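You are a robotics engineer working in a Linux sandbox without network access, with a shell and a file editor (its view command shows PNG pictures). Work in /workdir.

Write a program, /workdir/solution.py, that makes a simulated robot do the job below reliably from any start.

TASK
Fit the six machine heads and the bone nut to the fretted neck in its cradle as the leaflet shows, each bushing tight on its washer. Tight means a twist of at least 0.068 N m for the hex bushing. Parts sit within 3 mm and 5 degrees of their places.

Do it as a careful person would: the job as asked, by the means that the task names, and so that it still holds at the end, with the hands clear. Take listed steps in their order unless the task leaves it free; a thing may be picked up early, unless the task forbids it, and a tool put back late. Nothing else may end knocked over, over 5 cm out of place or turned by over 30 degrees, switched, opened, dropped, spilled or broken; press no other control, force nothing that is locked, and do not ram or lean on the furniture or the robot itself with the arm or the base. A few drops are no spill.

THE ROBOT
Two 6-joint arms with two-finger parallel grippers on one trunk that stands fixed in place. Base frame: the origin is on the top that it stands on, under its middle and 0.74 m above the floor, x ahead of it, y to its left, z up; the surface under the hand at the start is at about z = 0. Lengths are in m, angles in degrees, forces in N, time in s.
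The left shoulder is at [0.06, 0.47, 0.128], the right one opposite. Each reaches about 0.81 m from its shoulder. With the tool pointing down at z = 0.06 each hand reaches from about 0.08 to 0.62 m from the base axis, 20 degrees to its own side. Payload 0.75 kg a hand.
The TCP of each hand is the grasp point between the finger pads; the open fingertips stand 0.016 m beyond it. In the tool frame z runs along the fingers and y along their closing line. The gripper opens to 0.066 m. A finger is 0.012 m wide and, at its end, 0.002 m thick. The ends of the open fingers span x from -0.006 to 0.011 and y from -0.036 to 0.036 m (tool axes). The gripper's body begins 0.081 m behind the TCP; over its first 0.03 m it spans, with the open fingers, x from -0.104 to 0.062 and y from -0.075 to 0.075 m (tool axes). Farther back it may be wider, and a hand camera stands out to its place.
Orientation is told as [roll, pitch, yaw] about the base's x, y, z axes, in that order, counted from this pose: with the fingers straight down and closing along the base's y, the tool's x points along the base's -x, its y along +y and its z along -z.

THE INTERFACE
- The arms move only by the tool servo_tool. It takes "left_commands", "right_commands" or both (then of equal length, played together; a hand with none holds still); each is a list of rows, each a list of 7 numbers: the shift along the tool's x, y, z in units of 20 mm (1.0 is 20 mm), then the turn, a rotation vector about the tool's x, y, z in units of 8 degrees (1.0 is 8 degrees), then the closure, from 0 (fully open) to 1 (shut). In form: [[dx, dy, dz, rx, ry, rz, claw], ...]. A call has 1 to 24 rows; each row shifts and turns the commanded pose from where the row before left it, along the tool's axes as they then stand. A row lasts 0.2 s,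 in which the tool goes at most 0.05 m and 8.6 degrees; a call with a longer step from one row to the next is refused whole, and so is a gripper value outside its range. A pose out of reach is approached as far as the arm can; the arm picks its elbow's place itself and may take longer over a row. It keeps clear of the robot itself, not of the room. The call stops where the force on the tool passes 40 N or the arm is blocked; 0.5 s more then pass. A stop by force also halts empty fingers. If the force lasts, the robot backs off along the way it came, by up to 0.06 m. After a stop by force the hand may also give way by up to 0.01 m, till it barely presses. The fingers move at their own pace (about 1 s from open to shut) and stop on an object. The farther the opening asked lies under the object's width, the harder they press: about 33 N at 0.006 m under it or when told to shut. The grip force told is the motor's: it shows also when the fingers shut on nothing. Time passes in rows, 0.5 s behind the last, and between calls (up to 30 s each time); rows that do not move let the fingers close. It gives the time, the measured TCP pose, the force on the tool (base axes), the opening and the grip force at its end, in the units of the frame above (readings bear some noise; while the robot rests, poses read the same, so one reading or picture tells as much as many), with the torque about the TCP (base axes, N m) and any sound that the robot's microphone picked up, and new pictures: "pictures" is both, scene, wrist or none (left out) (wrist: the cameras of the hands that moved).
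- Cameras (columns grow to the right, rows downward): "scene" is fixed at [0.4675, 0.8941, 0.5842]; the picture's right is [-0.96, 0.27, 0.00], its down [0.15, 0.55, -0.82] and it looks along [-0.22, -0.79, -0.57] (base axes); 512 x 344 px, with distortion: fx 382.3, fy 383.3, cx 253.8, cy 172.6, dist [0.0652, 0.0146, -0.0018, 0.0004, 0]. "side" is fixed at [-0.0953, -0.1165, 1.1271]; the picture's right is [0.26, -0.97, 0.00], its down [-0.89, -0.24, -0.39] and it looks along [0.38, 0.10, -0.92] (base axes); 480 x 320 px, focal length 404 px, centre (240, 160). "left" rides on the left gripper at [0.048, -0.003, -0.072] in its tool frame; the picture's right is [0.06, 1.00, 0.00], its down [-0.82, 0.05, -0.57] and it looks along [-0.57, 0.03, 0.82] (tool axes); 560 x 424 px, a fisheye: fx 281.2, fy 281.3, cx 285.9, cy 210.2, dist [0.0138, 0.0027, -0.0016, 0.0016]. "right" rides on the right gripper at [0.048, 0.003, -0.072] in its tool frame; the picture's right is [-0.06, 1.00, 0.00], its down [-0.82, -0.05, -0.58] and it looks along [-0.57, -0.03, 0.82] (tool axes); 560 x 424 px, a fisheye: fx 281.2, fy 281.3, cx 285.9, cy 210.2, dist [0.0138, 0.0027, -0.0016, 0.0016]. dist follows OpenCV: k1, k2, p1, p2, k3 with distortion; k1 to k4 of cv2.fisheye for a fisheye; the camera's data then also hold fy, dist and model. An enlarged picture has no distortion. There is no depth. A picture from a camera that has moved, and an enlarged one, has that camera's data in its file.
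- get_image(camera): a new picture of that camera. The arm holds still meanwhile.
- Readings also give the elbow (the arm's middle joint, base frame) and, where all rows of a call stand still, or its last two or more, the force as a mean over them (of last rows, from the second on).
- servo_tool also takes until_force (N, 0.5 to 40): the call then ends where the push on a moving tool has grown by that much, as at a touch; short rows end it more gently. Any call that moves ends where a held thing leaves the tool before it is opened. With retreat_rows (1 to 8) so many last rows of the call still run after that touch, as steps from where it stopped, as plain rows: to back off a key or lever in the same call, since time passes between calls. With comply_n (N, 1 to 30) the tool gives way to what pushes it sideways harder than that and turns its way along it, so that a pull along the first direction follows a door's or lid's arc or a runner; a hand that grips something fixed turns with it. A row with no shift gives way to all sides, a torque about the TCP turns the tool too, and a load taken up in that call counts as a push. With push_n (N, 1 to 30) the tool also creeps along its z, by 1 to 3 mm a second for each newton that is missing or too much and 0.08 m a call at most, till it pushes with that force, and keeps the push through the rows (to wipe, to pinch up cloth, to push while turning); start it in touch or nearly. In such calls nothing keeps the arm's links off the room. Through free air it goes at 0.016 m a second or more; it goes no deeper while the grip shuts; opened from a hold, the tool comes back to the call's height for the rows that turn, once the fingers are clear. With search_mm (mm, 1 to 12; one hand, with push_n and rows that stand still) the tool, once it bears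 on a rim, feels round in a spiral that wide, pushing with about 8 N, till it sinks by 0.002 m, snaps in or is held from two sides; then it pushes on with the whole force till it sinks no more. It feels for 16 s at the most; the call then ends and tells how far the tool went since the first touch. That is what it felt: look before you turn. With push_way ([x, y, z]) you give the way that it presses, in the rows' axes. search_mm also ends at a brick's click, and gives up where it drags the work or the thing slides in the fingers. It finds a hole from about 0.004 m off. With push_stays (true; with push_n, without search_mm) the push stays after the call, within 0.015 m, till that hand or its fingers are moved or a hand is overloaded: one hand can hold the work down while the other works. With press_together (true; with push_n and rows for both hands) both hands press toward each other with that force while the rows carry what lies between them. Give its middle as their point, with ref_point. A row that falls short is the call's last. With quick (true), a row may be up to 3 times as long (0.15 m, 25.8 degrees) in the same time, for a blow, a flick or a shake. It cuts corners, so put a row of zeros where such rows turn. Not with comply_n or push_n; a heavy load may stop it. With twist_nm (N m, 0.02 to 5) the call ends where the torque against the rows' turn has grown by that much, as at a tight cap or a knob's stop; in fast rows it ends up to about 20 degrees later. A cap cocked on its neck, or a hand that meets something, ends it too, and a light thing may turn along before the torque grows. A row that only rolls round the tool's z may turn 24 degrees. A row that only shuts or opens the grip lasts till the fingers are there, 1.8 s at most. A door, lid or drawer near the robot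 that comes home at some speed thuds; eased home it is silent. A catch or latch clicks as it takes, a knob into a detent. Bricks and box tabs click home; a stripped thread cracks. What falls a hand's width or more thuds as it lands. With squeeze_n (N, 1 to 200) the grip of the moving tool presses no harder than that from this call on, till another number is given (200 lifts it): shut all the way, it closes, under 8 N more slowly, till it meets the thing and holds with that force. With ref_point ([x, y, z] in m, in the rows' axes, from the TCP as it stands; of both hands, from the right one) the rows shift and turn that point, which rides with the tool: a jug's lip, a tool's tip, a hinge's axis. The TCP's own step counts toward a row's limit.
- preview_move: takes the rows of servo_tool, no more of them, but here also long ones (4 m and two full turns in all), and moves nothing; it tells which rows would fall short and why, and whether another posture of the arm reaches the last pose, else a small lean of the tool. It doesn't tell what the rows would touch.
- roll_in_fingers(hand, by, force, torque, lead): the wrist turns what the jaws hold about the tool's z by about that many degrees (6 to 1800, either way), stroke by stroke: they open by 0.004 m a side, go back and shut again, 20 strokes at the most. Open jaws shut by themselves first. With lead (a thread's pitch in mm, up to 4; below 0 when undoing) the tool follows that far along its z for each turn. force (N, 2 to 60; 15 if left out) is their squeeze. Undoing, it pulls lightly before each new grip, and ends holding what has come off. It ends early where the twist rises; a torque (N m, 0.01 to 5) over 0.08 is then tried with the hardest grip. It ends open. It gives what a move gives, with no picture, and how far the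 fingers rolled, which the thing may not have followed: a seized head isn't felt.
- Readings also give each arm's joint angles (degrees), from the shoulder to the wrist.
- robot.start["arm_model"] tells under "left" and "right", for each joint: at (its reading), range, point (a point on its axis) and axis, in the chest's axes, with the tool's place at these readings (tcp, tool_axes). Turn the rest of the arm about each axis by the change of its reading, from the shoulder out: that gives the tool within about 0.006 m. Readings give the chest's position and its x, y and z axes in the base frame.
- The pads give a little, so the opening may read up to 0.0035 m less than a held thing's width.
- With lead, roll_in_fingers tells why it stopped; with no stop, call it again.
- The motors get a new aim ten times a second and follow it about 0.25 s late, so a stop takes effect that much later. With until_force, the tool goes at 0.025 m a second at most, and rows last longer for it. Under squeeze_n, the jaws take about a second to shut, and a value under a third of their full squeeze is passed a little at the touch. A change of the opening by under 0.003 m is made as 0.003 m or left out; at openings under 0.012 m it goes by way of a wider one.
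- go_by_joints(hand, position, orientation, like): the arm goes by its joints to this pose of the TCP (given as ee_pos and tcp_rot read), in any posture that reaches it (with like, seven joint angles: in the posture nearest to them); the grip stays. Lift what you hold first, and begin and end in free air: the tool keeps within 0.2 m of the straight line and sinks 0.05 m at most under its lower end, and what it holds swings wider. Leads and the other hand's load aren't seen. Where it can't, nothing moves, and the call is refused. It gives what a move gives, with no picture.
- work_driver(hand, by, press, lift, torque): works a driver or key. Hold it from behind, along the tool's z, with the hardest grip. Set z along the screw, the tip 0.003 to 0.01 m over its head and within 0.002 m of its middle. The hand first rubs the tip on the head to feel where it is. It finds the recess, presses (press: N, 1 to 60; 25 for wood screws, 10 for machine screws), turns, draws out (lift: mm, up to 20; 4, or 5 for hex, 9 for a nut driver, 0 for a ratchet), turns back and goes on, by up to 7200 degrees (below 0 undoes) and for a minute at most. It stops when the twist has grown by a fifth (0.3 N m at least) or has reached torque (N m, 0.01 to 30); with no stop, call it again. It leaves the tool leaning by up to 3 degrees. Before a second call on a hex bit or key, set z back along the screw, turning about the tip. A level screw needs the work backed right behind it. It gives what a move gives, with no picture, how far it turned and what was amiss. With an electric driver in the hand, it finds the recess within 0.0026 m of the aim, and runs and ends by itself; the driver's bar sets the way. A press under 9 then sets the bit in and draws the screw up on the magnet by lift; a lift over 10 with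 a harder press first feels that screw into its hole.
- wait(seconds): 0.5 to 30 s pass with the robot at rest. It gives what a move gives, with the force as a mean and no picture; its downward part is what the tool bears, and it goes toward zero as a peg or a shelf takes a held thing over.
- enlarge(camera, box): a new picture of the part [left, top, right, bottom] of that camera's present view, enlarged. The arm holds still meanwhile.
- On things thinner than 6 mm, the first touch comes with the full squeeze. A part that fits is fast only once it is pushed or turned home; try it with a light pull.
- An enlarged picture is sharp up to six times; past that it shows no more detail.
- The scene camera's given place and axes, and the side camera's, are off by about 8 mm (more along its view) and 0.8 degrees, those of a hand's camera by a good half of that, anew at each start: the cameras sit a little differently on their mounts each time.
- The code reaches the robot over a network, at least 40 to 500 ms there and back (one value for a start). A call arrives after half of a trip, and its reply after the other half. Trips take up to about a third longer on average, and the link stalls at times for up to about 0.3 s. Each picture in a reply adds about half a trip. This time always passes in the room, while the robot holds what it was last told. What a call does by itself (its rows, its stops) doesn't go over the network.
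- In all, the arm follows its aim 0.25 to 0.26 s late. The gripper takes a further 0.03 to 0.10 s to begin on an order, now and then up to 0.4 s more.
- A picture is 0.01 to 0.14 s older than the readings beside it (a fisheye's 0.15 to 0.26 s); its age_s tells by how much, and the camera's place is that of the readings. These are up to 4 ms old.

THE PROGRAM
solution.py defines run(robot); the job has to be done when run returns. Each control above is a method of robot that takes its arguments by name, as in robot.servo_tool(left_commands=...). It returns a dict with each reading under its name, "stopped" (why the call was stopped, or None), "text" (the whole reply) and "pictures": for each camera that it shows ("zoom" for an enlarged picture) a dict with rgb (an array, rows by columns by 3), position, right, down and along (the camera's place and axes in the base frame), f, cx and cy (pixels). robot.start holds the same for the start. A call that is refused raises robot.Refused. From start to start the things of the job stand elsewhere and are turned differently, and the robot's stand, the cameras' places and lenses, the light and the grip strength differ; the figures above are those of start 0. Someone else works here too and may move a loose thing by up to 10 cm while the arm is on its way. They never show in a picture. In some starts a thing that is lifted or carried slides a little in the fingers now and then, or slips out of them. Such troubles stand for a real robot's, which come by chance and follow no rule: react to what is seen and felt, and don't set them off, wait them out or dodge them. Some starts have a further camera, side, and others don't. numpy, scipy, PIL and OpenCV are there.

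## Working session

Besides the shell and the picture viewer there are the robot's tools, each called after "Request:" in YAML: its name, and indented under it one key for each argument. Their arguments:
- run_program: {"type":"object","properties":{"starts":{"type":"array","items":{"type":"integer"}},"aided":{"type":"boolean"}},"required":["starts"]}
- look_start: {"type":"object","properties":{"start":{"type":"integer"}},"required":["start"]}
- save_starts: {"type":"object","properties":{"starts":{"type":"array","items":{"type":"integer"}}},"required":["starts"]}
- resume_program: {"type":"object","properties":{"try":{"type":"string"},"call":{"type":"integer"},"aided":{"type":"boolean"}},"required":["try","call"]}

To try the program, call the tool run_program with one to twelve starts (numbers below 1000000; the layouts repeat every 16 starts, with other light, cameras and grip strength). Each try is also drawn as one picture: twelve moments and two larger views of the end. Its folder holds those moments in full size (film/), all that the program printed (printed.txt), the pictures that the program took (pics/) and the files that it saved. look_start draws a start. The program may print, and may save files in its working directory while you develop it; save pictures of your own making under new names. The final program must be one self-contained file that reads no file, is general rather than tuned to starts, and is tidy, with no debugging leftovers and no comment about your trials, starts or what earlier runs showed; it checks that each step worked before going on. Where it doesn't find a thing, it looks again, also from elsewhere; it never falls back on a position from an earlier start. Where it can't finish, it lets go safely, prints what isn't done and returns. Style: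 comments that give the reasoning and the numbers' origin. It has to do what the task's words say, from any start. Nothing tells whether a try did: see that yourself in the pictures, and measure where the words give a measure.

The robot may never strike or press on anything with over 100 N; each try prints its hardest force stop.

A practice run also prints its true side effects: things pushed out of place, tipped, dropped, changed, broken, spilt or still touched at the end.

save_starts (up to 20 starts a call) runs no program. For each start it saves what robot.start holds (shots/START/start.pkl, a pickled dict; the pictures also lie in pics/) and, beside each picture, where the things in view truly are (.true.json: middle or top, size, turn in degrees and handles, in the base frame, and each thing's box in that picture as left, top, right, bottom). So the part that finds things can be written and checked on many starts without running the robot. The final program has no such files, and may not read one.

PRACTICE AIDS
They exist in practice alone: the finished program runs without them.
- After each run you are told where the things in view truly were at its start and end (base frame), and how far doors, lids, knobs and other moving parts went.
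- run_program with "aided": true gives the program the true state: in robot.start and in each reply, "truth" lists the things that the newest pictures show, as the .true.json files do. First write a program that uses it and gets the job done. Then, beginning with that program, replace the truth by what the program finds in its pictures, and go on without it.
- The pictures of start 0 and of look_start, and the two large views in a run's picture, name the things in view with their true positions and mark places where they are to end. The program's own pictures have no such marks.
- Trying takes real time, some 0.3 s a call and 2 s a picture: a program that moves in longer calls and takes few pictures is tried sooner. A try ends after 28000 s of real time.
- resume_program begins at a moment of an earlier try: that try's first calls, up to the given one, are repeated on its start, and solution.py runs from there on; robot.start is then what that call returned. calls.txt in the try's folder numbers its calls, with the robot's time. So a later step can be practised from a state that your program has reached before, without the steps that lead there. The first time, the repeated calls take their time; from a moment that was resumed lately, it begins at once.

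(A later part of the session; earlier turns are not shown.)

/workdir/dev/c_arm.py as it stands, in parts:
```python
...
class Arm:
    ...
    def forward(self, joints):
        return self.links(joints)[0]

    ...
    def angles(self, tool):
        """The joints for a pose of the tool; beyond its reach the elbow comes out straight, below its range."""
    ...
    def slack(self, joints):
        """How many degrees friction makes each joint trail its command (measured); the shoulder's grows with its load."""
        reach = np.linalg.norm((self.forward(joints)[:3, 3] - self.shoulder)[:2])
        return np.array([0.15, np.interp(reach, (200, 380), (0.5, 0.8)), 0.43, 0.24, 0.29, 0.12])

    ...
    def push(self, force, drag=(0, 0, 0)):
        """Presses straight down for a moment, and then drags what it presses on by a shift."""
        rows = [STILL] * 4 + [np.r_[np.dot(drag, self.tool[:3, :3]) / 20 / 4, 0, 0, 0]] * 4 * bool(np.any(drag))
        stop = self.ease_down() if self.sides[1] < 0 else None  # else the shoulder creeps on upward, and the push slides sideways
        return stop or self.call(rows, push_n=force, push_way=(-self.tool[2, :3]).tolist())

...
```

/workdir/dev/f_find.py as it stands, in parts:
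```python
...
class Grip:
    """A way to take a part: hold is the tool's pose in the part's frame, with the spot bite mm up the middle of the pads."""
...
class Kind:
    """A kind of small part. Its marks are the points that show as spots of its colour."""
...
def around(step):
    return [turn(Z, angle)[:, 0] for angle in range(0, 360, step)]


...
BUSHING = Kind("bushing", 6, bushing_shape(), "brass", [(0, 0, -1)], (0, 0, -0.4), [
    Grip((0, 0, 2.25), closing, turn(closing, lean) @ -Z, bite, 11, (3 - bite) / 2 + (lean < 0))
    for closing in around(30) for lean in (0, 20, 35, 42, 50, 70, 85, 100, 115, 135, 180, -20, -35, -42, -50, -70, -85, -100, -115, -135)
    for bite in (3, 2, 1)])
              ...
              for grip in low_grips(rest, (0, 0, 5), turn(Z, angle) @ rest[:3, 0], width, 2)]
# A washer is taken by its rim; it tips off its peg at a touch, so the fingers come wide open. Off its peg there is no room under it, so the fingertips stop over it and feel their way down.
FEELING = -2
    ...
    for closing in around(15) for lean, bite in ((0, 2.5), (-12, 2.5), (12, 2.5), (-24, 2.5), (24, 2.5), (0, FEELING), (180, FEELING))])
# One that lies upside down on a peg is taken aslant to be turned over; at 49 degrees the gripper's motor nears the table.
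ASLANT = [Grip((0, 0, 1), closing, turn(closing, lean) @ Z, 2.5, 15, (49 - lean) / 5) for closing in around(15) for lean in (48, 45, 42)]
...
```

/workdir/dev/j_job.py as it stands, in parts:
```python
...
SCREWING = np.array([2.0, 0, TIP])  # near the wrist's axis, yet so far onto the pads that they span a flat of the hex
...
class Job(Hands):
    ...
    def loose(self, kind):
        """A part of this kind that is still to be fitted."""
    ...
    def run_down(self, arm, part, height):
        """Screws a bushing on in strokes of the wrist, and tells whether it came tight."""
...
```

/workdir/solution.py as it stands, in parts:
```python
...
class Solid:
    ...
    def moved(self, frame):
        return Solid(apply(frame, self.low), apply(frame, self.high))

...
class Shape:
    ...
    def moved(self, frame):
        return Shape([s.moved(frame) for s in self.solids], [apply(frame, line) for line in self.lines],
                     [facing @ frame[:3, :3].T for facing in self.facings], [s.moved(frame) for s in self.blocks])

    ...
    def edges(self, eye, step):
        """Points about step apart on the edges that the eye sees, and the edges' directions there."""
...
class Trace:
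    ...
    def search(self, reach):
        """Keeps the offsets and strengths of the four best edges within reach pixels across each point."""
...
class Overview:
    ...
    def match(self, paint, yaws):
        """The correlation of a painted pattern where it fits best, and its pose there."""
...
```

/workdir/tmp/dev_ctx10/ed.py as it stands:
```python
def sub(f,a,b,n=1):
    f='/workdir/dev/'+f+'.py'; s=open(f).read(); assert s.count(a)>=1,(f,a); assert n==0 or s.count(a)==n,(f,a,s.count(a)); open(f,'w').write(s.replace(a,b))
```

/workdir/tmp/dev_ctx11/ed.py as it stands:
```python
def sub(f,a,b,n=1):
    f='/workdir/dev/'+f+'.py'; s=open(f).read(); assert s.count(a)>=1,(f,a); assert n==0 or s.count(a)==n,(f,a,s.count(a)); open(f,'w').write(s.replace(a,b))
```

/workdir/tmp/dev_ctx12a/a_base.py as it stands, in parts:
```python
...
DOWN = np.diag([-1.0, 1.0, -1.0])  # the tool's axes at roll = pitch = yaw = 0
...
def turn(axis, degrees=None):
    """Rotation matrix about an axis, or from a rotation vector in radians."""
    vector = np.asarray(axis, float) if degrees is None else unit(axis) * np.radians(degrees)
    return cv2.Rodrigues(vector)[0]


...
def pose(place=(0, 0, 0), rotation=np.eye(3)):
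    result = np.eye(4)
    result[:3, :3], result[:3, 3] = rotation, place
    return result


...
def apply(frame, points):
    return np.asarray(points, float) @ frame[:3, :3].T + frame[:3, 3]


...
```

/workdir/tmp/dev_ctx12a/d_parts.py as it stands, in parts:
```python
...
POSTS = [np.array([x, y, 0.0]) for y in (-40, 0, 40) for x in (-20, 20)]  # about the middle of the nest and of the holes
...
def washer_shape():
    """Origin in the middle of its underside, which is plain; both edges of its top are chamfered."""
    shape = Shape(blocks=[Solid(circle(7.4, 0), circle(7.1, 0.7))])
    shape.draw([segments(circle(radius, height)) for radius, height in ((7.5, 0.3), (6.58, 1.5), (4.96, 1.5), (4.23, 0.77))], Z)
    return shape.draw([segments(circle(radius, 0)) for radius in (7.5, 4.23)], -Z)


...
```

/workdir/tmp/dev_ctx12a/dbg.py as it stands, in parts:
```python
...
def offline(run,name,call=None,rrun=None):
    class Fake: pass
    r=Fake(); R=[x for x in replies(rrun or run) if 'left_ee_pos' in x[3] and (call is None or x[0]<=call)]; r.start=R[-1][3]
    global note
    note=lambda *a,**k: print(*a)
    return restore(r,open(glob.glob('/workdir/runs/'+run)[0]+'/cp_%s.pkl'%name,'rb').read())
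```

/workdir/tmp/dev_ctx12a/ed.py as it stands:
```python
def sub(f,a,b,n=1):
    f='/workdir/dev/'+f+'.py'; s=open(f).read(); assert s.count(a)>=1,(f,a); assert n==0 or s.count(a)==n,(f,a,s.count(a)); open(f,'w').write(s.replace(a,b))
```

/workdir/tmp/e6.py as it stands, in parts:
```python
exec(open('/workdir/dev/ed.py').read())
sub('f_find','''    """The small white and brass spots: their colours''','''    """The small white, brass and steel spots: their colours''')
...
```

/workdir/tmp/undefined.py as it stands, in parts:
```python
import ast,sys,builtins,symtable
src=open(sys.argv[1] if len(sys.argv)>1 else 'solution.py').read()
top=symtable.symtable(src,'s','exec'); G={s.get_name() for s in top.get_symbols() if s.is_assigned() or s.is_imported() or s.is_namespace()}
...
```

View /workdir/tmp/a.png

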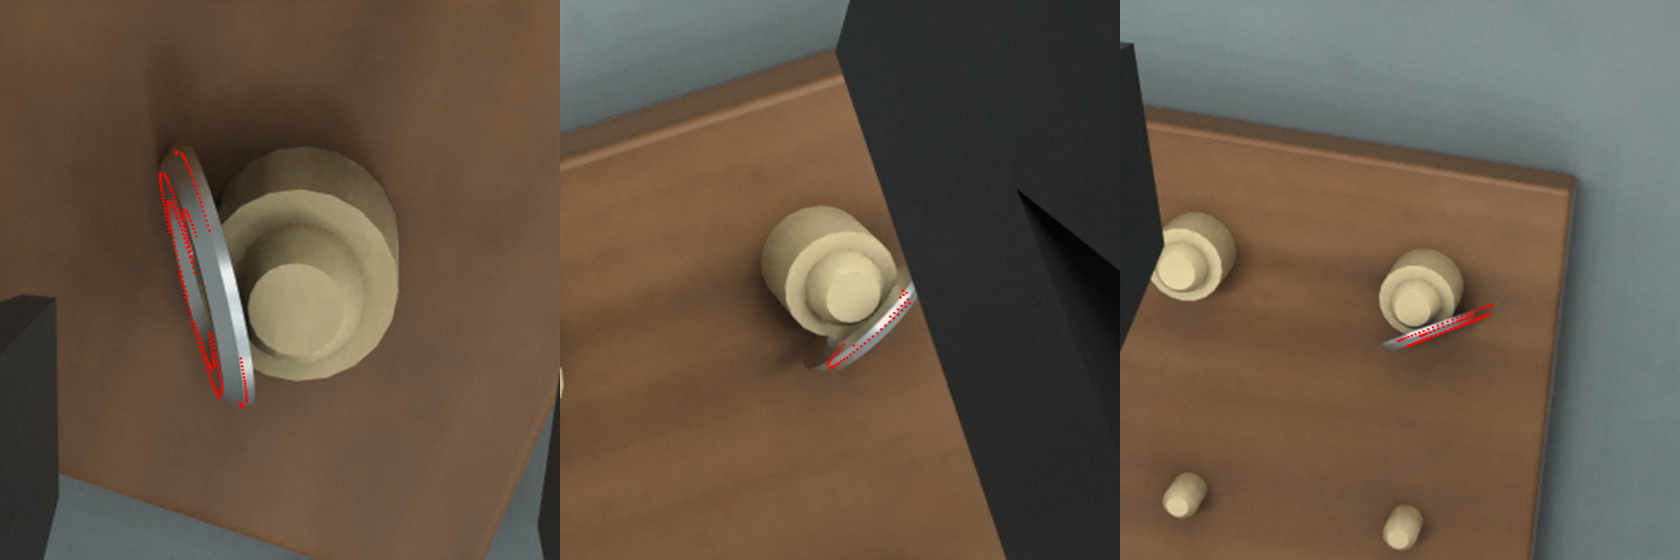

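```bash
cd /workdir && python3 - <<'E'
exec(open('dev/ed.py').read())
s=open('dev/f_find.py').read()
a=s.index('# A washer is taken by its rim'); b=s.index('# One that lies upside down on a peg')
sub('f_find',s[a:b],'''# A washer is taken by its rim; a touch tips it off its peg, so the fingers come wide open.
# Off its peg there is no room under it, so the fingertips stop over it and feel their way down.
FEELING = -2
WASHER = Kind("washer", 6, washer_shape(), "steel", [(0, 0, 1)], (0, 0, 0.7), [
    Grip((0, 0, 0.5), closing, turn(closing, lean) @ -Z, *way) for closing in around(15)
    for lean, *way in [(lean, 2.5, 21, abs(lean) / 15) for lean in (0, -12, 12, -24, 24)] + [(lean, FEELING, 15, 6) for lean in (0, 180)]])
''')
E
cat > tmp/t56.py <<'E'
exec(open('dev/dbg.py').read())
job=offline('039_start167','18',1199)
arm=job.left; rng=np.random.default_rng(1)
class Mock:
    class Refused(Exception): pass
    def __init__(s): s.reply=dict(arm.reply); s.q=arm.joints.copy(); s.cmd=s.q.copy(); s.turned=0; s.n=0
    def servo_tool(s,left_commands,**k):
        s.n+=1; stop=None; noise=rng.normal(0,0.1,6)
        for row in left_commands:
            T=arm.forward(s.cmd)@pose(np.array(row[:3])*20,turn(np.radians(np.array(row[3:6])*8)+1e-12))
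            s.cmd=arm.angles(T); d=s.cmd+noise-s.q; sl=arm.slack(s.q); old=s.q.copy()
            s.q=np.where(np.abs(d)>sl*1.35,s.cmd+noise-np.sign(d)*sl*0.9,s.q)
            if row[6]==1: s.turned+=s.q[5]-old[5]
            if 'twist_nm' in k and s.turned>2110: stop='the torque grew'; s.cmd=s.q.copy(); break
        T=arm.forward(s.q)
        s.reply.update(left_ee_pos=T[:3,3]/1000,left_tcp_rot=Rotation.from_matrix(T[:3,:3]@DOWN.T).as_euler('xyz',degrees=True),left_grip_width=max(0.0093,0.066*(1-row[6])),stopped=stop,left_ft_torque=-T[:3,2]*max(0,s.turned-2110)*0.004)
        return dict(s.reply)
arm.robot=m=Mock(); arm.aim=arm.joints.copy(); arm.sides=np.zeros(6); arm.claw=1-22/66
part=job.bench.loose(BUSHING)[0]
part.frame=job.bench.frames['neck']@pose(POSTS[5]+Z*21.4)
print(apply(arm.tool,SCREWING)-part.frame[:3,3])
print(job.run_down(arm,part,5.9),m.n)
arm.sides[1]=-1; print(arm.push(5))
E
python3 tmp/t56.py
```

```text
[-3.66 -0.19 18.69]
descend [-0.4  0.1  6.8] [-0.4  0.1  6.8] [-0.9  0.8  1. ] -> [ 0.89  0.28 -0.7 ] 0.05351658009032535
poised [-0.45 -0.65 -0.7 ]
shut at 5.198591792772056 5.9 9.299999999999999
stroke 285.0467583096298 9.299999999999999 -0.0 [ 0.5 -0.8  2.9] [ 1.97 -0.32  5.22]
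poised [ 0.03 -0.84  0.1 ]
shut at 5.205530761290483 5.108203449139918 9.299999999999999
stroke 299.82673529129136 9.299999999999999 -0.0 [ 0.5 -0.8  2.9] [ 1.97 -0.32  5.22]
poised [ 0.19  0.02 -2.84]
poised [ 0.18 -0.99  2.22]
shut at 6.4920215973109165 4.275351406664108 9.299999999999999
stroke 299.9847846933757 9.299999999999999 -0.0 [ 0.5 -0.8  2.9] [ 2.11 -0.47  6.51]
poised [ 0.01 -0.75  1.23]
shut at 4.674151792284242 3.442060338071398 9.299999999999999
stroke 300.01479918604656 9.299999999999999 -0.0 [ 0.5 -0.8  2.9] [ 1.94 -0.23  4.69]
poised [-0.27 -0.35 -1.27]
poised [-0.09 -0.61  0.6 ]
shut at 3.602744318195903 2.6086858958879353 9.299999999999999
stroke 300.0197343518988 9.299999999999999 -0.0 [ 0.5 -0.8  2.9] [ 1.84 -0.09  3.61]
poised [-0.09 -0.61  0.6 ]
shut at 3.602790847960854 1.7752977449104386 9.299999999999999
stroke 299.9201369572529 9.299999999999999 -0.0 [ 0.5 -0.8  2.9] [ 1.84 -0.09  3.61]
poised [ 0.38 -0.28  0.6 ]
shut at 3.602730640755567 0.9421862533625138 9.299999999999999
stroke 299.45247886487675 9.299999999999999 -0.0 [ 0.5 -0.8  2.9] [2.32 0.25 3.61]
poised [ 0.39 -0.28  0.6 ]
shut at 3.6028941292205303 0.11037381207118946 9.299999999999999
stroke 46.25513298665152 9.299999999999999 0.08163959538093515 [ 0.5 -0.8  2.9] [-0.85  0.68  3.59]
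  twists [0.09 0.11 0.12 0.13 0.14 0.15] 9.299999999999999
True 95
None
```

```bash
cd /workdir && grep -h GAUGE runs/039_*/log.txt | sed 's/.*washer //' | sort -n | head -5; echo; grep -h "SEATED nut" runs/039_*/log.txt | cut -c1-100; grep -h "SEATED neck" runs/039_*/log.txt | cut -c1-130; grep -h "ON POST washer" runs/039_*/log.txt | awk '{print $6}' | sort -n | head -4;  grep -h "ON POST bushing" runs/039_*/log.txt | awk '{print $6}' | sort -n | head -4; cat dev/z_run.py; head -30 dev/a_base.py; grep -n "note(" dev/[a-j]_*.py | grep -v "^[^:]*:[0-9]*: *note(" ; grep -n "trail" dev/[a-j]_*.py
```

```text
0.76 0.19
0.76 0.45
0.76 0.55
0.76 0.60
0.76 0.77

[1139 1599] SEATED nut [ 1.56 -0.73 -0.46] [-2.3   0.11  0.09]
[1446 2269] SEATED nut [ 1.43 -0.51 -0.42] [-2.14  0.06  0.13]
[1257 2119] SEATED nut [-1.42  0.69 -0.57] [ 2.48 -0.19  0.03]
[1199 1814] SEATED nut [ 0.32  0.75 -0.18] [ 2.19 -0.48 -0.16]
[1267 2353] SEATED nut [-0.72 -0.7  -0.56] [-2.27  0.36 -0.12]
[1138 1739] SEATED nut [-0.9   0.76 -0.41] [ 2.5  -0.09  0.18]
[1450 2018] SEATED nut [ 2.18  0.67 -0.46] [2.35 0.29 0.18]
[1272 1740] SEATED nut [ 3.87 -0.37 -0.25] [-2.6   0.39 -0.21]
[1313 1797] SEATED nut [-1.38  0.66 -0.34] [ 2.26 -0.22 -0.01]
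[1606 3009] SEATED nut [ 1.22 -0.88  0.17] [-1.9   0.06  0.01]
[1231 2032] SEATED nut [ 0.68  0.26 -0.36] [ 2.23 -0.39 -0.13]
[326 435] SEATED neck [ 0.04 -0.12 -0.24] [-0.26 -0.02 -0.01] from nest [0.21 0.07 0.45]
[366 562] SEATED neck [-0.17 -0.33 -0.52] [-0.14  0.04 -0.16] from nest [-0.93 -0.5   0.01]
[384 604] SEATED neck [-0.02 -0.6  -0.55] [-0.33 -0.2   0.1 ] from nest [0.3  0.37 0.18]
[341 555] SEATED neck [-0.09 -0.19 -1.18] [-0.25 -0.01 -0.17] from nest [ 0.97  0.02 -0.25]
[359 482] SEATED neck [-0.03 -0.64 -0.65] [-0.34 -0.09 -0.  ] from nest [-0.48 -0.65 -0.53]
[383 531] SEATED neck [-0.25 -0.56 -0.84] [-0.17  0.09 -0.03] from nest [-0.32 -0.76 -0.42]
[355 616] SEATED neck [ 0.14 -0.46 -0.88] [-0.19 -0.19  0.09] from nest [-0.33  0.27  0.11]
[332 472] SEATED neck [-0.01  0.28 -0.53] [-0.27 -0.07  0.08] from nest [-0.    1.18  0.11]
[405 518] SEATED neck [-0.13 -0.43 -0.69] [-0.15 -0.05 -0.07] from nest [-0.67 -0.3  -0.05]
[349 459] SEATED neck [ 0.08 -0.07 -0.52] [-0.09 -0.08 -0.02] from nest [ 0.08 -0.24 -0.38]
[867 1936] SEATED neck [-0.   -0.58 -0.98] [-0.46 -0.18 -0.07] from nest [-1.09  0.4  -0.37]
[353 558] SEATED neck [-0.3  -0.16 -0.1 ] [-0.11 -0.17  0.27] from nest [-0.15 -0.58 -0.29]
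0.78
0.78
0.78
0.79
0.85
0.85
0.86
0.87


def run(robot):
    job = Job(robot)
    steps = job.steps()
    for k, (_, step) in enumerate(steps):
        try:
            job.attempt(step)
        except Exception as reason:  # whatever stops the work, the hands still have to let go of it
            print("Not done: %s. Reason: %s." % (", ".join(name for name, _ in steps[k:]), reason))
            break
    else:
        print("The machine heads, washers, bushings and the nut are fitted.")
    try:
        job.attempt(job.leave)
    except Failed as reason:
        print("The hands are not parked: %s." % reason)
        job.let_go()
import copy
import functools
import itertools

import cv2
import numpy as np
from scipy.optimize import least_squares
from scipy.spatial import ConvexHull
from scipy.spatial.transform import Rotation

# Lengths are in mm and poses are 4 x 4 matrices throughout; only the calls to the robot use metres.
X, Y, Z = np.eye(3)
DOWN = np.diag([-1.0, 1.0, -1.0])  # the tool's axes at roll = pitch = yaw = 0


class Failed(Exception):
    """A step that cannot be done."""


class Mishap(Exception):
    """An attempt that went wrong; the step can be tried again."""


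def unit(v):
    return np.asarray(v, float) / np.linalg.norm(v)


def turn(axis, degrees=None):
    """Rotation matrix about an axis, or from a rotation vector in radians."""
    vector = np.asarray(axis, float) if degrees is None else unit(axis) * np.radians(degrees)
dev/c_arm.py:27:        self.note(robot.start)
dev/c_arm.py:34:    def note(self, reply):
dev/c_arm.py:100:            self.note(self.robot.servo_tool(**commands, **options))
dev/c_arm.py:101:            self.other.note(self.reply)
dev/j_job.py:324:            if twists: note("  twists", np.array(twists), arm.opening)
dev/c_arm.py:73:        """How many degrees friction makes each joint trail its command (measured); the shoulder's grows with its load."""
dev/c_arm.py:139:            # Rows are relative, so errors in the belief would add up; but a joint that ran trails by just its slack.
dev/i_hands.py:175:        trail = []
dev/i_hands.py:177:            trail.append(apply(arm.tool, point) - goal)
dev/i_hands.py:179:        trail.append(apply(arm.tool, point) - goal)
dev/i_hands.py:181:        note("descend", *[t.round(1) for t in trail], "->", apply(arm.tool, point) - goal, gap(arm.tool, tool)[1])
dev/i_hands.py:188:        lead, height, trail = 0.0, (apply(arm.tool, point) - goal)[2], []
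dev/i_hands.py:196:            trail.append(np.r_[apply(arm.tool, point) - goal, lead].round(1))
dev/i_hands.py:197:        note("sink", depth, *trail)
```

```bash
cd /workdir && python3 - <<'E'
exec(open('dev/ed.py').read())
sub('z_run','''    except Failed as reason:
        print("The hands''','''    except Exception as reason:
        print("The hands''')
E
cat > final.py <<'E'
"""Builds the tidy solution.py from dev/ without the logging."""
import glob,re
src=''.join(open(f).read() for f in sorted(glob.glob('dev/[a-j]_*.py'))+['dev/z_run.py'])
out=[l for l in src.split('\n') if not re.match(r'\s*(if twists: )?note\(|\s*trail(\.append| = )',l)]
src='\n'.join(out).replace('lead, height, trail = 0.0, (apply(arm.tool, point) - goal)[2], []','lead, height = 0.0, (apply(arm.tool, point) - goal)[2]')
head=open('dev/header.txt').read()
src=head+src
compile(src,'solution.py','exec')
assert not re.search(r'(?<![.\w])(?<!def )note\(',src)
open('tmp/final.py','w').write(src)
print(len(src.split('\n')),'lines')
E
cat > dev/header.txt <<'E'
"""Fits six machine heads, their washers and bushings, and the bone nut to a guitar neck in its cradle.

The order is the leaflet's: heads into the nest, neck over their posts, washers, bushings, nut.
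Things are found with the hand cameras, by colour first and then by fitting their edges. The arms' readings are some mm and
degrees off, so each arm is calibrated on the nest, and each pick and each placing is aimed by a picture from close by.
Each step ends with a look at its result, and is tried again after a slip, a miss or a part that has been moved.
"""
E
python3 final.py && python3 tmp/undefined.py tmp/final.py; cat tmp/full.py; ./mk.sh tmp/full.py; python3 -c "
import importlib.util,time;t=time.time()
s=importlib.util.spec_from_file_location('s','solution.py');m=importlib.util.module_from_spec(s);s.loader.exec_module(m);print('ok',time.time()-t,len(m.WASHER.grips),m.WASHER.grips[0].gape,m.WASHER.grips[5].gape,m.WASHER.grips[5].bite)"; grep -c DROPPING solution.py
```

```text
2021 lines
unused local steps in oblong
unused local here in rates
unused local stage in fit
unused local outline in finger_solids
unused local xs in outline
unused local ys in outline
unused local side in fretboard_shape
unused local d in fretboard_shape
unused local x in nut_shape
unused local d in nut_shape
unused local own in unpack
unused local nest in misses
unused local offsets in misses
unused local eyes in misses
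unused local frame in find_large
unused local colour in find_parts
unused local tried in move
unused local unfit in move
unused local relief in free_looks
unused local swing in lookouts
unused local arm in find_washers
unused local middle in find_washers
unused local spot in swung
unused local planner in fitness
unused local sound in fitness
unused local off in see_on_post
unused local lean in turn_over
unused local points in turn_over
unused {'righting_grips', 'STEEL', 'run'}
unused members {'force'}
unknown members {'SOLIDS', 'SHAPES'}


def run(robot):
    dev_run(Job(Counted(robot)))
ok 0.6813795566558838 168 29 23 -2
0
```

Request:
run_program:
  starts: [176,177,178,179,180,182,183,184,185,187,189,190]

```text
start 176: the program ran to its end; ended at 1958 s after 1289 calls; force stops 0; side effects: none; picture: runs/040_start176/film.png
truly, at the start (base frame, m): fretted maple neck middle [0.416, -0.225, 0.014], turned -88.0 degrees; slotted bone nut middle [0.093, -0.011, 0.005], turned 179.0 degrees; machine head middle [0.267, 0.454, 0.02], turned -42.0 degrees; dished washer middle [0.447, 0.347, 0.018], turned -90.0 degrees; machine head middle [0.271, 0.231, 0.02], turned 109.0 degrees; dished washer middle [0.447, 0.313, 0.018], turned -90.0 degrees; machine head middle [0.375, 0.2, 0.02], turned 161.0 degrees; dished washer middle [0.447, 0.279, 0.018], turned -90.0 degrees; machine head middle [0.289, 0.293, 0.02], turned 32.0 degrees; dished washer middle [0.447, 0.245, 0.018], turned -90.0 degrees; machine head middle [0.628, 0.415, 0.02], turned 7.0 degrees; dished washer middle [0.447, 0.211, 0.018], turned -90.0 degrees; machine head middle [0.206, 0.298, 0.02], turned -131.0 degrees; dished washer middle [0.447, 0.177, 0.018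], turned -90.0 degrees; hex bushing middle [0.612, 0.224, 0.005], turned -87.0 degrees; hex bushing middle [0.552, 0.237, 0.005], turned 71.0 degrees
truly, at the end (base frame, m): fretted maple neck middle [0.299, -0.199, 0.047], turned -90.0 degrees; slotted bone nut middle [0.297, -0.053, 0.061], turned -90.0 degrees; machine head middle [0.331, 0.004, 0.042], turned -94.0 degrees; dished washer middle [0.318, 0.086, 0.048], turned -167.0 degrees; machine head middle [0.265, 0.049, 0.042], turned 86.0 degrees; dished washer middle [0.278, 0.086, 0.048], turned 158.0 degrees; machine head middle [0.266, 0.089, 0.042], turned 86.0 degrees; dished washer middle [0.318, 0.046, 0.048], turned -134.0 degrees; machine head middle [0.331, 0.084, 0.042], turned -94.0 degrees; dished washer middle [0.278, 0.046, 0.048], turned 140.0 degrees; machine head middle [0.265, 0.009, 0.042], turned 87.0 degrees; dished washer middle [0.319, 0.006, 0.048], turned 144.0 degrees; machine head middle [0.331, 0.044, 0.042], turned -93.0 degrees; dished washer middle [0.278, 0.006, 0.048], turned 152.0 degrees; hex bushing middle [0.278, 0.006, 0.046], turned -1.0 degrees; hex bushing middle [0.318, 0.086, 0.046], turned 125.0 degrees
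done

start 177: the program ran to its end; ended at 2094 s after 1199 calls; force stops 0; side effects: none; picture: runs/040_start177/film.png
truly, at the start (base frame, m): fretted maple neck middle [0.403, -0.222, 0.014], turned -90.0 degrees; slotted bone nut middle [0.125, 0.094, 0.005], turned -167.0 degrees; machine head middle [0.142, 0.223, 0.02], turned 67.0 degrees; dished washer middle [0.457, 0.355, 0.018], turned -90.0 degrees; machine head middle [0.489, 0.092, 0.02], turned 51.0 degrees; dished washer middle [0.457, 0.321, 0.018], turned -90.0 degrees; machine head middle [0.363, 0.271, 0.02], turned 170.0 degrees; dished washer middle [0.457, 0.287, 0.018], turned -90.0 degrees; machine head middle [0.588, 0.198, 0.02], turned 140.0 degrees; dished washer middle [0.457, 0.253, 0.018], turned -90.0 degrees; machine head middle [0.222, 0.335, 0.02], turned -15.0 degrees; dished washer middle [0.457, 0.219, 0.018], turned -90.0 degrees; machine head middle [0.59, 0.334, 0.02], turned -104.0 degrees; dished washer middle [0.457, 0.185, 0.018], turned -90.0 degrees; hex bushing middle [0.369, 0.421, 0.005], turned -93.0 degrees; hex bushing middle [0.338, 0.36, 0.005], turned 23.0 degrees
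truly, at the end (base frame, m): fretted maple neck middle [0.298, -0.198, 0.047], turned -90.0 degrees; slotted bone nut middle [0.298, -0.052, 0.061], turned -90.0 degrees; machine head middle [0.264, 0.049, 0.042], turned 87.0 degrees; machine head middle [0.264, 0.089, 0.042], turned 87.0 degrees; machine head middle [0.33, 0.005, 0.042], turned -93.0 degrees; dished washer middle [0.317, 0.047, 0.048], turned 79.0 degrees; machine head middle [0.33, 0.045, 0.042], turned -93.0 degrees; dished washer middle [0.277, 0.047, 0.048], turned 113.0 degrees; machine head middle [0.33, 0.085, 0.042], turned -94.0 degrees; dished washer middle [0.317, 0.007, 0.048], turned 81.0 degrees; machine head middle [0.264, 0.009, 0.042], turned 87.0 degrees; dished washer middle [0.277, 0.007, 0.048], turned 83.0 degrees; hex bushing middle [0.317, 0.087, 0.046], turned 51.0 degrees; hex bushing middle [0.317, 0.047, 0.046], turned 63.0 degrees; hex bushing middle [0.277, 0.047, 0.046], turned -71.0 degrees; hex bushing middle [0.277, 0.087, 0.046], turned 3.0 degrees
done

start 178: the program ran to its end; ended at 1782 s after 1302 calls; force stops 0; side effects: none; picture: runs/040_start178/film.png
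truly, at the start (base frame, m): fretted maple neck middle [0.411, -0.222, 0.014], turned -89.0 degrees; slotted bone nut middle [0.281, 0.234, 0.005], turned -89.0 degrees; machine head middle [0.289, 0.283, 0.02], turned 36.0 degrees; dished washer middle [0.436, 0.399, 0.018], turned -82.0 degrees; machine head middle [0.265, 0.417, 0.02], turned 148.0 degrees; dished washer middle [0.441, 0.365, 0.018], turned -82.0 degrees; machine head middle [0.206, 0.201, 0.02], turned 24.0 degrees; dished washer middle [0.446, 0.331, 0.018], turned -82.0 degrees; machine head middle [0.602, 0.392, 0.02], turned 40.0 degrees; dished washer middle [0.451, 0.298, 0.018], turned -82.0 degrees; machine head middle [0.586, 0.17, 0.02], turned -106.0 degrees; dished washer middle [0.456, 0.264, 0.018], turned -82.0 degrees; machine head middle [0.578, 0.248, 0.02], turned 134.0 degrees; dished washer middle [0.461, 0.231, 0.018], turned -82.0 degrees; hex bushing middle [0.559, 0.379, 0.005], turned -36.0 degrees; hex bushing middle [0.517, 0.121, 0.005], turned 93.0 degrees
truly, at the end (base frame, m): fretted maple neck middle [0.298, -0.198, 0.047], turned -90.0 degrees; slotted bone nut middle [0.297, -0.052, 0.061], turned 90.0 degrees; machine head middle [0.33, 0.085, 0.042], turned -93.0 degrees; dished washer middle [0.317, 0.087, 0.048], turned 92.0 degrees; machine head middle [0.33, 0.045, 0.042], turned -93.0 degrees; dished washer middle [0.277, 0.087, 0.048], turned -164.0 degrees; machine head middle [0.264, 0.049, 0.042], turned 87.0 degrees; dished washer middle [0.317, 0.047, 0.048], turned -54.0 degrees; machine head middle [0.33, 0.005, 0.042], turned -93.0 degrees; dished washer middle [0.277, 0.047, 0.048], turned -65.0 degrees; machine head middle [0.264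, 0.09, 0.042], turned 86.0 degrees; dished washer middle [0.317, 0.007, 0.048], turned 151.0 degrees; machine head middle [0.264, 0.009, 0.042], turned 87.0 degrees; dished washer middle [0.277, 0.007, 0.048], turned -64.0 degrees; hex bushing middle [0.277, 0.007, 0.046], turned 77.0 degrees; hex bushing middle [0.277, 0.047, 0.046], turned -59.0 degrees
done

start 179: the program ran to its end; ended at 1985 s after 1336 calls; force stops 0; side effects: none; picture: runs/040_start179/film.png
truly, at the start (base frame, m): fretted maple neck middle [0.406, -0.261, 0.014], turned -90.0 degrees; slotted bone nut middle [0.448, 0.128, 0.005], turned -91.0 degrees; machine head middle [0.322, 0.205, 0.02], turned -32.0 degrees; dished washer middle [0.457, 0.355, 0.018], turned -90.0 degrees; machine head middle [0.607, 0.221, 0.02], turned -120.0 degrees; dished washer middle [0.457, 0.321, 0.018], turned -90.0 degrees; machine head middle [0.164, 0.313, 0.02], turned 38.0 degrees; dished washer middle [0.457, 0.287, 0.018], turned -90.0 degrees; machine head middle [0.59, 0.347, 0.02], turned 96.0 degrees; dished washer middle [0.457, 0.253, 0.018], turned -90.0 degrees; machine head middle [0.445, 0.432, 0.02], turned 99.0 degrees; dished washer middle [0.457, 0.219, 0.018], turned -90.0 degrees; machine head middle [0.292, 0.392, 0.02], turned -172.0 degrees; dished washer middle [0.457, 0.185, 0.018], turned -90.0 degrees; hex bushing middle [0.681, 0.378, 0.005], turned -98.0 degrees; hex bushing middle [0.347, 0.317, 0.005], turned 159.0 degrees
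truly, at the end (base frame, m): fretted maple neck middle [0.298, -0.198, 0.047], turned -90.0 degrees; slotted bone nut middle [0.299, -0.052, 0.061], turned -90.0 degrees; machine head middle [0.329, 0.085, 0.042], turned -93.0 degrees; machine head middle [0.329, 0.045, 0.042], turned -93.0 degrees; machine head middle [0.329, 0.005, 0.042], turned -92.0 degrees; machine head middle [0.264, 0.009, 0.042], turned 89.0 degrees; machine head middle [0.264, 0.049, 0.042], turned 89.0 degrees; machine head middle [0.263, 0.09, 0.042], turned 87.0 degrees; hex bushing middle [0.316, 0.088, 0.046], turned 171.0 degrees; red nut driver middle [0.527, -0.372, 0.031], turned -79.0 degrees; bushing board middle [0.477, 0.27, 0.01], turned -90.0 degrees; neck cradle middle [0.297, -0.194, 0.023], turned -90.0 degrees; care tray middle [0.447, 0.801, 0.014], turned -90.0 degrees
done

start 180: the program ran to its end; ended at 1909 s after 1299 calls; force stops 0; side effects: none; picture: runs/040_start180/film.png
truly, at the start (base frame, m): fretted maple neck middle [0.424, -0.221, 0.014], turned -92.0 degrees; slotted bone nut middle [0.505, 0.04, 0.005], turned 128.0 degrees; machine head middle [0.505, 0.41, 0.02], turned 30.0 degrees; dished washer middle [0.474, 0.338, 0.018], turned -96.0 degrees; machine head middle [0.614, 0.184, 0.02], turned 66.0 degrees; dished washer middle [0.47, 0.304, 0.018], turned -96.0 degrees; machine head middle [0.313, 0.292, 0.02], turned -94.0 degrees; dished washer middle [0.466, 0.27, 0.018], turned -96.0 degrees; machine head middle [0.366, 0.45, 0.02], turned -136.0 degrees; dished washer middle [0.463, 0.236, 0.018], turned -96.0 degrees; machine head middle [0.655, 0.364, 0.02], turned 21.0 degrees; dished washer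 middle [0.459, 0.202, 0.018], turned -96.0 degrees; machine head middle [0.302, 0.4, 0.02], turned -156.0 degrees; hex bushing middle [0.15, 0.251, 0.005], turned 63.0 degrees; hex bushing middle [0.581, 0.226, 0.005], turned -55.0 degrees; hex bushing middle [0.218, 0.336, 0.005], turned -178.0 degrees
truly, at the end (base frame, m): fretted maple neck middle [0.298, -0.198, 0.047], turned -90.0 degrees; slotted bone nut middle [0.297, -0.052, 0.061], turned -90.0 degrees; machine head middle [0.33, 0.005, 0.042], turned -93.0 degrees; dished washer middle [0.317, 0.088, 0.048], turned -59.0 degrees; machine head middle [0.264, 0.089, 0.042], turned 87.0 degrees; dished washer middle [0.276, 0.087, 0.048], turned 143.0 degrees; machine head middle [0.329, 0.085, 0.042], turned -93.0 degrees; dished washer middle [0.317, 0.048, 0.048], turned 149.0 degrees; machine head middle [0.264, 0.049, 0.042], turned 87.0 degrees; dished washer middle [0.276, 0.047, 0.048], turned 146.0 degrees; machine head middle [0.264, 0.009, 0.042], turned 87.0 degrees; dished washer middle [0.317, 0.008, 0.048], turned 138.0 degrees; machine head middle [0.329, 0.045, 0.042], turned -93.0 degrees; dished washer middle [0.277, 0.007, 0.048], turned 141.0 degrees; hex bushing middle [0.317, 0.007, 0.046], turned 147.0 degrees; hex bushing middle [0.277, 0.047, 0.046], turned 44.0 degrees
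done

start 182: the program ran to its end; ended at 2012 s after 1392 calls; force stops 0; side effects: none; picture: runs/040_start182/film.png
truly, at the start (base frame, m): fretted maple neck middle [0.369, -0.194, 0.014], turned -89.0 degrees; slotted bone nut middle [0.451, -0.01, 0.005], turned -33.0 degrees; machine head middle [0.096, 0.302, 0.02], turned 76.0 degrees; dished washer middle [0.406, 0.346, 0.018], turned -93.0 degrees; machine head middle [0.091, 0.12, 0.02], turned -149.0 degrees; dished washer middle [0.405, 0.312, 0.018], turned -93.0 degrees; machine head middle [0.118, 0.19, 0.02], turned 41.0 degrees; dished washer middle [0.403, 0.279, 0.018], turned -93.0 degrees; machine head middle [0.33, 0.384, 0.02], turned -22.0 degrees; dished washer middle [0.402, 0.245, 0.018], turned -93.0 degrees; machine head middle [0.614, 0.334, 0.02], turned -98.0 degrees; dished washer middle [0.4, 0.211, 0.018], turned -93.0 degrees; machine head middle [0.246, 0.319, 0.02], turned 24.0 degrees; dished washer middle [0.398, 0.177, 0.018], turned -93.0 degrees; hex bushing middle [0.577, 0.25, 0.005], turned 74.0 degrees; hex bushing middle [0.503, 0.231, 0.005], turned 47.0 degrees
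truly, at the end (base frame, m): fretted maple neck middle [0.248, -0.198, 0.047], turned -90.0 degrees; slotted bone nut middle [0.247, -0.052, 0.061], turned -90.0 degrees; machine head middle [0.28, 0.005, 0.042], turned -93.0 degrees; dished washer middle [0.267, 0.088, 0.048], turned 19.0 degrees; machine head middle [0.28, 0.045, 0.042], turned -93.0 degrees; machine head middle [0.214, 0.09, 0.042], turned 86.0 degrees; machine head middle [0.279, 0.086, 0.042], turned -92.0 degrees; machine head middle [0.214, 0.009, 0.042], turned 89.0 degrees; machine head middle [0.214, 0.05, 0.042], turned 87.0 degrees; hex bushing middle [0.267, 0.007, 0.046], turned 31.0 degrees; hex bushing middle [0.267, 0.088, 0.046], turned 0.0 degrees; hex bushing middle [0.227, 0.047, 0.046], turned 110.0 degrees; hex bushing middle [0.267, 0.047, 0.046], turned 54.0 degrees; red nut driver middle [0.501, -0.338, 0.031], turned -87.0 degrees; bushing board middle [0.421, 0.261, 0.01], turned -93.0 degrees; neck cradle middle [0.247, -0.195, 0.023], turned -90.0 degrees
done

start 183: the program ran to its end; ended at 1912 s after 1357 calls; force stops 0; side effects: none; picture: runs/040_start183/film.png
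truly, at the start (base frame, m): fretted maple neck middle [0.432, -0.206, 0.014], turned -90.0 degrees; slotted bone nut middle [0.543, 0.131, 0.005], turned 18.0 degrees; machine head middle [0.209, 0.386, 0.02], turned 180.0 degrees; dished washer middle [0.457, 0.355, 0.018], turned -90.0 degrees; machine head middle [0.541, 0.432, 0.02], turned 57.0 degrees; dished washer middle [0.457, 0.321, 0.018], turned -90.0 degrees; machine head middle [0.424, 0.444, 0.02], turned -100.0 degrees; dished washer middle [0.457, 0.287, 0.018], turned -90.0 degrees; machine head middle [0.35, 0.283, 0.02], turned -50.0 degrees; dished washer middle [0.457, 0.253, 0.018], turned -90.0 degrees; machine head middle [0.158, 0.246, 0.02], turned 17.0 degrees; dished washer middle [0.457, 0.219, 0.018], turned -90.0 degrees; machine head middle [0.33, 0.214, 0.02], turned -125.0 degrees; dished washer middle [0.457, 0.185, 0.018], turned -90.0 degrees; hex bushing middle [0.584, 0.289, 0.005], turned 32.0 degrees; hex bushing middle [0.105, 0.31, 0.005], turned -111.0 degrees
truly, at the end (base frame, m): fretted maple neck middle [0.299, -0.199, 0.047], turned -90.0 degrees; slotted bone nut middle [0.298, -0.052, 0.061], turned 90.0 degrees; machine head middle [0.332, 0.005, 0.042], turned -93.0 degrees; dished washer middle [0.318, 0.087, 0.048], turned -13.0 degrees; machine head middle [0.266, 0.009, 0.042], turned 87.0 degrees; dished washer middle [0.279, 0.087, 0.048], turned 109.0 degrees; machine head middle [0.331, 0.044, 0.042], turned -94.0 degrees; dished washer middle [0.319, 0.047, 0.048], turned 128.0 degrees; machine head middle [0.331, 0.085, 0.042], turned -93.0 degrees; dished washer middle [0.279, 0.047, 0.048], turned 141.0 degrees; machine head middle [0.266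, 0.049, 0.042], turned 88.0 degrees; dished washer middle [0.319, 0.007, 0.048], turned 172.0 degrees; machine head middle [0.266, 0.089, 0.042], turned 87.0 degrees; dished washer middle [0.279, 0.007, 0.048], turned -69.0 degrees; hex bushing middle [0.319, 0.007, 0.046], turned 167.0 degrees; hex bushing middle [0.279, 0.007, 0.046], turned -5.0 degrees
done

start 184: the program ran to its end; ended at 1675 s after 1236 calls; force stops 0; side effects: none; picture: runs/040_start184/film.png
truly, at the start (base frame, m): fretted maple neck middle [0.41, -0.144, 0.014], turned -91.0 degrees; slotted bone nut middle [0.506, 0.047, 0.005], turned -102.0 degrees; machine head middle [0.374, 0.557, 0.02], turned 63.0 degrees; dished washer middle [0.457, 0.455, 0.018], turned -90.0 degrees; machine head middle [0.32, 0.285, 0.02], turned 98.0 degrees; machine head middle [0.451, 0.568, 0.02], turned -84.0 degrees; machine head middle [0.323, 0.391, 0.02], turned -13.0 degrees; machine head middle [0.174, 0.527, 0.02], turned -179.0 degrees; machine head middle [0.242, 0.292, 0.02], turned -15.0 degrees; hex bushing middle [0.573, 0.386, 0.005], turned -92.0 degrees; hex bushing middle [0.554, 0.526, 0.005], turned 46.0 degrees; hex bushing middle [0.487, 0.208, 0.005], turned 12.0 degrees; hex bushing middle [0.215, 0.355, 0.005], turned -112.0 degrees; hex bushing middle [0.408, 0.23, 0.005], turned 115.0 degrees; hex bushing middle [0.188, 0.42, 0.005], turned 91.0 degrees; neck cradle middle [0.297, -0.095, 0.023], turned -90.0 degrees
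truly, at the end (base frame, m): fretted maple neck middle [0.298, -0.098, 0.047], turned -90.0 degrees; slotted bone nut middle [0.296, 0.049, 0.061], turned 90.0 degrees; machine head middle [0.33, 0.105, 0.042], turned -93.0 degrees; dished washer middle [0.317, 0.187, 0.048], turned 132.0 degrees; machine head middle [0.33, 0.185, 0.042], turned -94.0 degrees; dished washer middle [0.277, 0.187, 0.048], turned 163.0 degrees; machine head middle [0.264, 0.109, 0.042], turned 88.0 degrees; dished washer middle [0.317, 0.148, 0.048], turned 75.0 degrees; machine head middle [0.264, 0.189, 0.042], turned 87.0 degrees; dished washer middle [0.277, 0.147, 0.048], turned 72.0 degrees; machine head middle [0.264, 0.149, 0.042], turned 87.0 degrees; machine head middle [0.33, 0.145, 0.042], turned -92.0 degrees; dished washer middle [0.277, 0.107, 0.048], turned -139.0 degrees; hex bushing middle [0.277, 0.147, 0.046], turned 129.0 degrees; hex bushing middle [0.277, 0.107, 0.046], turned 153.0 degrees; hex bushing middle [0.277, 0.187, 0.046], turned -43.0 degrees
done

start 185: the program ran to its end; ended at 2191 s after 1368 calls; force stops 0; side effects: none; picture: runs/040_start185/film.png
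truly, at the start (base frame, m): fretted maple neck middle [0.42, -0.292, 0.014], turned -92.0 degrees; slotted bone nut middle [0.423, 0.101, 0.005], turned 2.0 degrees; machine head middle [0.233, 0.376, 0.02], turned -1.0 degrees; dished washer middle [0.463, 0.358, 0.018], turned -90.0 degrees; machine head middle [0.314, 0.268, 0.02], turned 123.0 degrees; machine head middle [0.255, 0.267, 0.02], turned -5.0 degrees; dished washer middle [0.462, 0.29, 0.018], turned -90.0 degrees; machine head middle [0.476, 0.421, 0.02], turned 105.0 degrees; dished washer middle [0.462, 0.256, 0.018], turned -90.0 degrees; machine head middle [0.348, 0.202, 0.02], turned -42.0 degrees; machine head middle [0.339, 0.343, 0.02], turned -34.0 degrees; hex bushing middle [0.688, 0.28, 0.005], turned 126.0 degrees; hex bushing middle [0.557, 0.243, 0.005], turned 75.0 degrees; hex bushing middle [0.521, 0.466, 0.005], turned -102.0 degrees; hex bushing middle [0.139, 0.019, 0.005], turned 88.0 degrees; hex bushing middle [0.308, 0.46, 0.005], turned -160.0 degrees
truly, at the end (base frame, m): fretted maple neck middle [0.3, -0.2, 0.047], turned -90.0 degrees; slotted bone nut middle [0.298, -0.054, 0.061], turned 90.0 degrees; machine head middle [0.266, 0.008, 0.042], turned 87.0 degrees; dished washer middle [0.319, 0.086, 0.048], turned -36.0 degrees; machine head middle [0.266, 0.088, 0.042], turned 86.0 degrees; dished washer middle [0.279, 0.086, 0.048], turned 111.0 degrees; machine head middle [0.332, 0.004, 0.042], turned -93.0 degrees; dished washer middle [0.319, 0.046, 0.048], turned 129.0 degrees; machine head middle [0.266, 0.048, 0.042], turned 86.0 degrees; dished washer middle [0.279, 0.046, 0.048], turned 138.0 degrees; machine head middle [0.332, 0.083, 0.042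], turned -94.0 degrees; dished washer middle [0.319, 0.006, 0.048], turned 146.0 degrees; machine head middle [0.332, 0.044, 0.042], turned -94.0 degrees; dished washer middle [0.279, 0.006, 0.048], turned 151.0 degrees; hex bushing middle [0.279, 0.086, 0.046], turned 13.0 degrees; hex bushing middle [0.319, 0.006, 0.046], turned 36.0 degrees
done

start 187: the program ran to its end; ended at 2465 s after 1714 calls; force stops 0; side effects: none; picture: runs/040_start187/film.png
truly, at the start (base frame, m): fretted maple neck middle [0.424, -0.229, 0.014], turned -91.0 degrees; slotted bone nut middle [0.492, -0.109, 0.005], turned -160.0 degrees; machine head middle [0.293, 0.189, 0.02], turned -93.0 degrees; dished washer middle [0.426, 0.312, 0.018], turned -82.0 degrees; machine head middle [0.581, 0.421, 0.02], turned 153.0 degrees; dished washer middle [0.431, 0.278, 0.018], turned -82.0 degrees; machine head middle [0.14, 0.13, 0.02], turned 143.0 degrees; dished washer middle [0.436, 0.245, 0.018], turned -82.0 degrees; machine head middle [0.296, 0.297, 0.02], turned 72.0 degrees; dished washer middle [0.441, 0.211, 0.018], turned -82.0 degrees; machine head middle [0.352, 0.363, 0.02], turned 42.0 degrees; dished washer middle [0.446, 0.177, 0.018], turned -82.0 degrees; machine head middle [0.116, 0.253, 0.02], turned -116.0 degrees; dished washer middle [0.451, 0.144, 0.018], turned -82.0 degrees; hex bushing middle [0.5, 0.084, 0.005], turned 30.0 degrees; hex bushing middle [0.375, 0.422, 0.005], turned 130.0 degrees
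truly, at the end (base frame, m): fretted maple neck middle [0.298, -0.198, 0.047], turned -90.0 degrees; slotted bone nut middle [0.298, -0.052, 0.061], turned -90.0 degrees; machine head middle [0.264, 0.089, 0.042], turned 87.0 degrees; dished washer middle [0.317, 0.087, 0.048], turned -169.0 degrees; machine head middle [0.264, 0.009, 0.042], turned 87.0 degrees; dished washer middle [0.277, 0.087, 0.048], turned 137.0 degrees; machine head middle [0.264, 0.049, 0.042], turned 87.0 degrees; machine head middle [0.33, 0.085, 0.042], turned -93.0 degrees; machine head middle [0.33, 0.045, 0.042], turned -93.0 degrees; machine head middle [0.33, 0.005, 0.042], turned -93.0 degrees; dished washer middle [0.277, 0.007, 0.048], turned -67.0 degrees; hex bushing middle [0.317, 0.047, 0.046], turned 145.0 degrees; hex bushing middle [0.277, 0.087, 0.046], turned -16.0 degrees; hex bushing middle [0.317, 0.087, 0.046], turned 25.0 degrees; hex bushing middle [0.277, 0.007, 0.046], turned 5.0 degrees; hex bushing middle [0.317, 0.007, 0.046], turned -151.0 degrees
done

start 189: the program ran to its end; ended at 2190 s after 1301 calls; force stops 0; side effects: none; picture: runs/040_start189/film.png
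truly, at the start (base frame, m): fretted maple neck middle [0.433, -0.301, 0.014], turned -90.0 degrees; slotted bone nut middle [0.395, 0.068, 0.005], turned -81.0 degrees; machine head middle [0.171, 0.339, 0.02], turned -167.0 degrees; dished washer middle [0.457, 0.355, 0.018], turned -90.0 degrees; machine head middle [0.6, 0.324, 0.02], turned -179.0 degrees; dished washer middle [0.457, 0.321, 0.018], turned -90.0 degrees; machine head middle [0.285, 0.403, 0.02], turned -9.0 degrees; dished washer middle [0.457, 0.287, 0.018], turned -90.0 degrees; machine head middle [0.373, 0.435, 0.02], turned 65.0 degrees; dished washer middle [0.457, 0.253, 0.018], turned -90.0 degrees; machine head middle [0.473, 0.101, 0.02], turned -48.0 degrees; dished washer middle [0.457, 0.219, 0.018], turned -90.0 degrees; machine head middle [0.356, 0.213, 0.02], turned -168.0 degrees; dished washer middle [0.457, 0.185, 0.018], turned -90.0 degrees; hex bushing middle [0.27, 0.181, 0.005], turned 138.0 degrees; hex bushing middle [0.389, 0.145, 0.005], turned 95.0 degrees
truly, at the end (base frame, m): fretted maple neck middle [0.297, -0.198, 0.047], turned -90.0 degrees; slotted bone nut middle [0.297, -0.052, 0.061], turned -90.0 degrees; machine head middle [0.33, 0.005, 0.042], turned -93.0 degrees; dished washer middle [0.317, 0.087, 0.048], turned -160.0 degrees; machine head middle [0.264, 0.009, 0.042], turned 87.0 degrees; dished washer middle [0.277, 0.087, 0.048], turned -98.0 degrees; machine head middle [0.33, 0.045, 0.042], turned -93.0 degrees; machine head middle [0.264, 0.049, 0.042], turned 87.0 degrees; dished washer middle [0.277, 0.047, 0.048], turned -142.0 degrees; machine head middle [0.264, 0.089, 0.042], turned 86.0 degrees; dished washer middle [0.317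, 0.007, 0.048], turned -95.0 degrees; machine head middle [0.33, 0.085, 0.042], turned -94.0 degrees; dished washer middle [0.277, 0.007, 0.048], turned -106.0 degrees; hex bushing middle [0.317, 0.007, 0.046], turned 144.0 degrees; hex bushing middle [0.317, 0.047, 0.046], turned 3.0 degrees; hex bushing middle [0.277, 0.007, 0.046], turned 172.0 degrees
done

start 190: the program ran to its end; ended at 2425 s after 1706 calls; force stops 0; side effects: none; picture: runs/040_start190/film.png
truly, at the start (base frame, m): fretted maple neck middle [0.43, -0.219, 0.014], turned -89.0 degrees; slotted bone nut middle [0.336, 0.275, 0.005], turned 2.0 degrees; machine head middle [0.451, 0.478, 0.02], turned -68.0 degrees; dished washer middle [0.457, 0.355, 0.018], turned -90.0 degrees; machine head middle [0.228, 0.338, 0.02], turned -86.0 degrees; dished washer middle [0.457, 0.321, 0.018], turned -90.0 degrees; machine head middle [0.396, 0.196, 0.02], turned 1.0 degrees; machine head middle [0.253, 0.463, 0.02], turned -16.0 degrees; machine head middle [0.323, 0.191, 0.02], turned -149.0 degrees; machine head middle [0.375, 0.423, 0.02], turned -122.0 degrees; hex bushing middle [0.575, 0.29, 0.005], turned -177.0 degrees; hex bushing middle [0.563, 0.401, 0.005], turned -150.0 degrees; hex bushing middle [0.454, 0.411, 0.005], turned -124.0 degrees; hex bushing middle [0.568, 0.202, 0.005], turned -149.0 degrees; hex bushing middle [0.276, 0.27, 0.005], turned 155.0 degrees; hex bushing middle [0.401, 0.313, 0.005], turned -70.0 degrees
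truly, at the end (base frame, m): fretted maple neck middle [0.298, -0.198, 0.047], turned -90.0 degrees; slotted bone nut middle [0.297, -0.052, 0.061], turned -90.0 degrees; machine head middle [0.264, 0.01, 0.042], turned 87.0 degrees; dished washer middle [0.317, 0.088, 0.048], turned 45.0 degrees; machine head middle [0.264, 0.05, 0.042], turned 87.0 degrees; dished washer middle [0.277, 0.087, 0.048], turned 16.0 degrees; machine head middle [0.33, 0.085, 0.042], turned -93.0 degrees; machine head middle [0.33, 0.005, 0.042], turned -93.0 degrees; machine head middle [0.264, 0.09, 0.042], turned 86.0 degrees; machine head middle [0.33, 0.045, 0.042], turned -93.0 degrees; hex bushing middle [0.277, 0.007, 0.046], turned 58.0 degrees; hex bushing middle [0.317, 0.007, 0.046], turned -8.0 degrees; hex bushing middle [0.277, 0.087, 0.046], turned 95.0 degrees; hex bushing middle [0.277, 0.047, 0.046], turned -60.0 degrees; hex bushing middle [0.317, 0.088, 0.046], turned -5.0 degrees; red nut driver middle [0.503, -0.344, 0.031], turned -86.0 degrees
done
```

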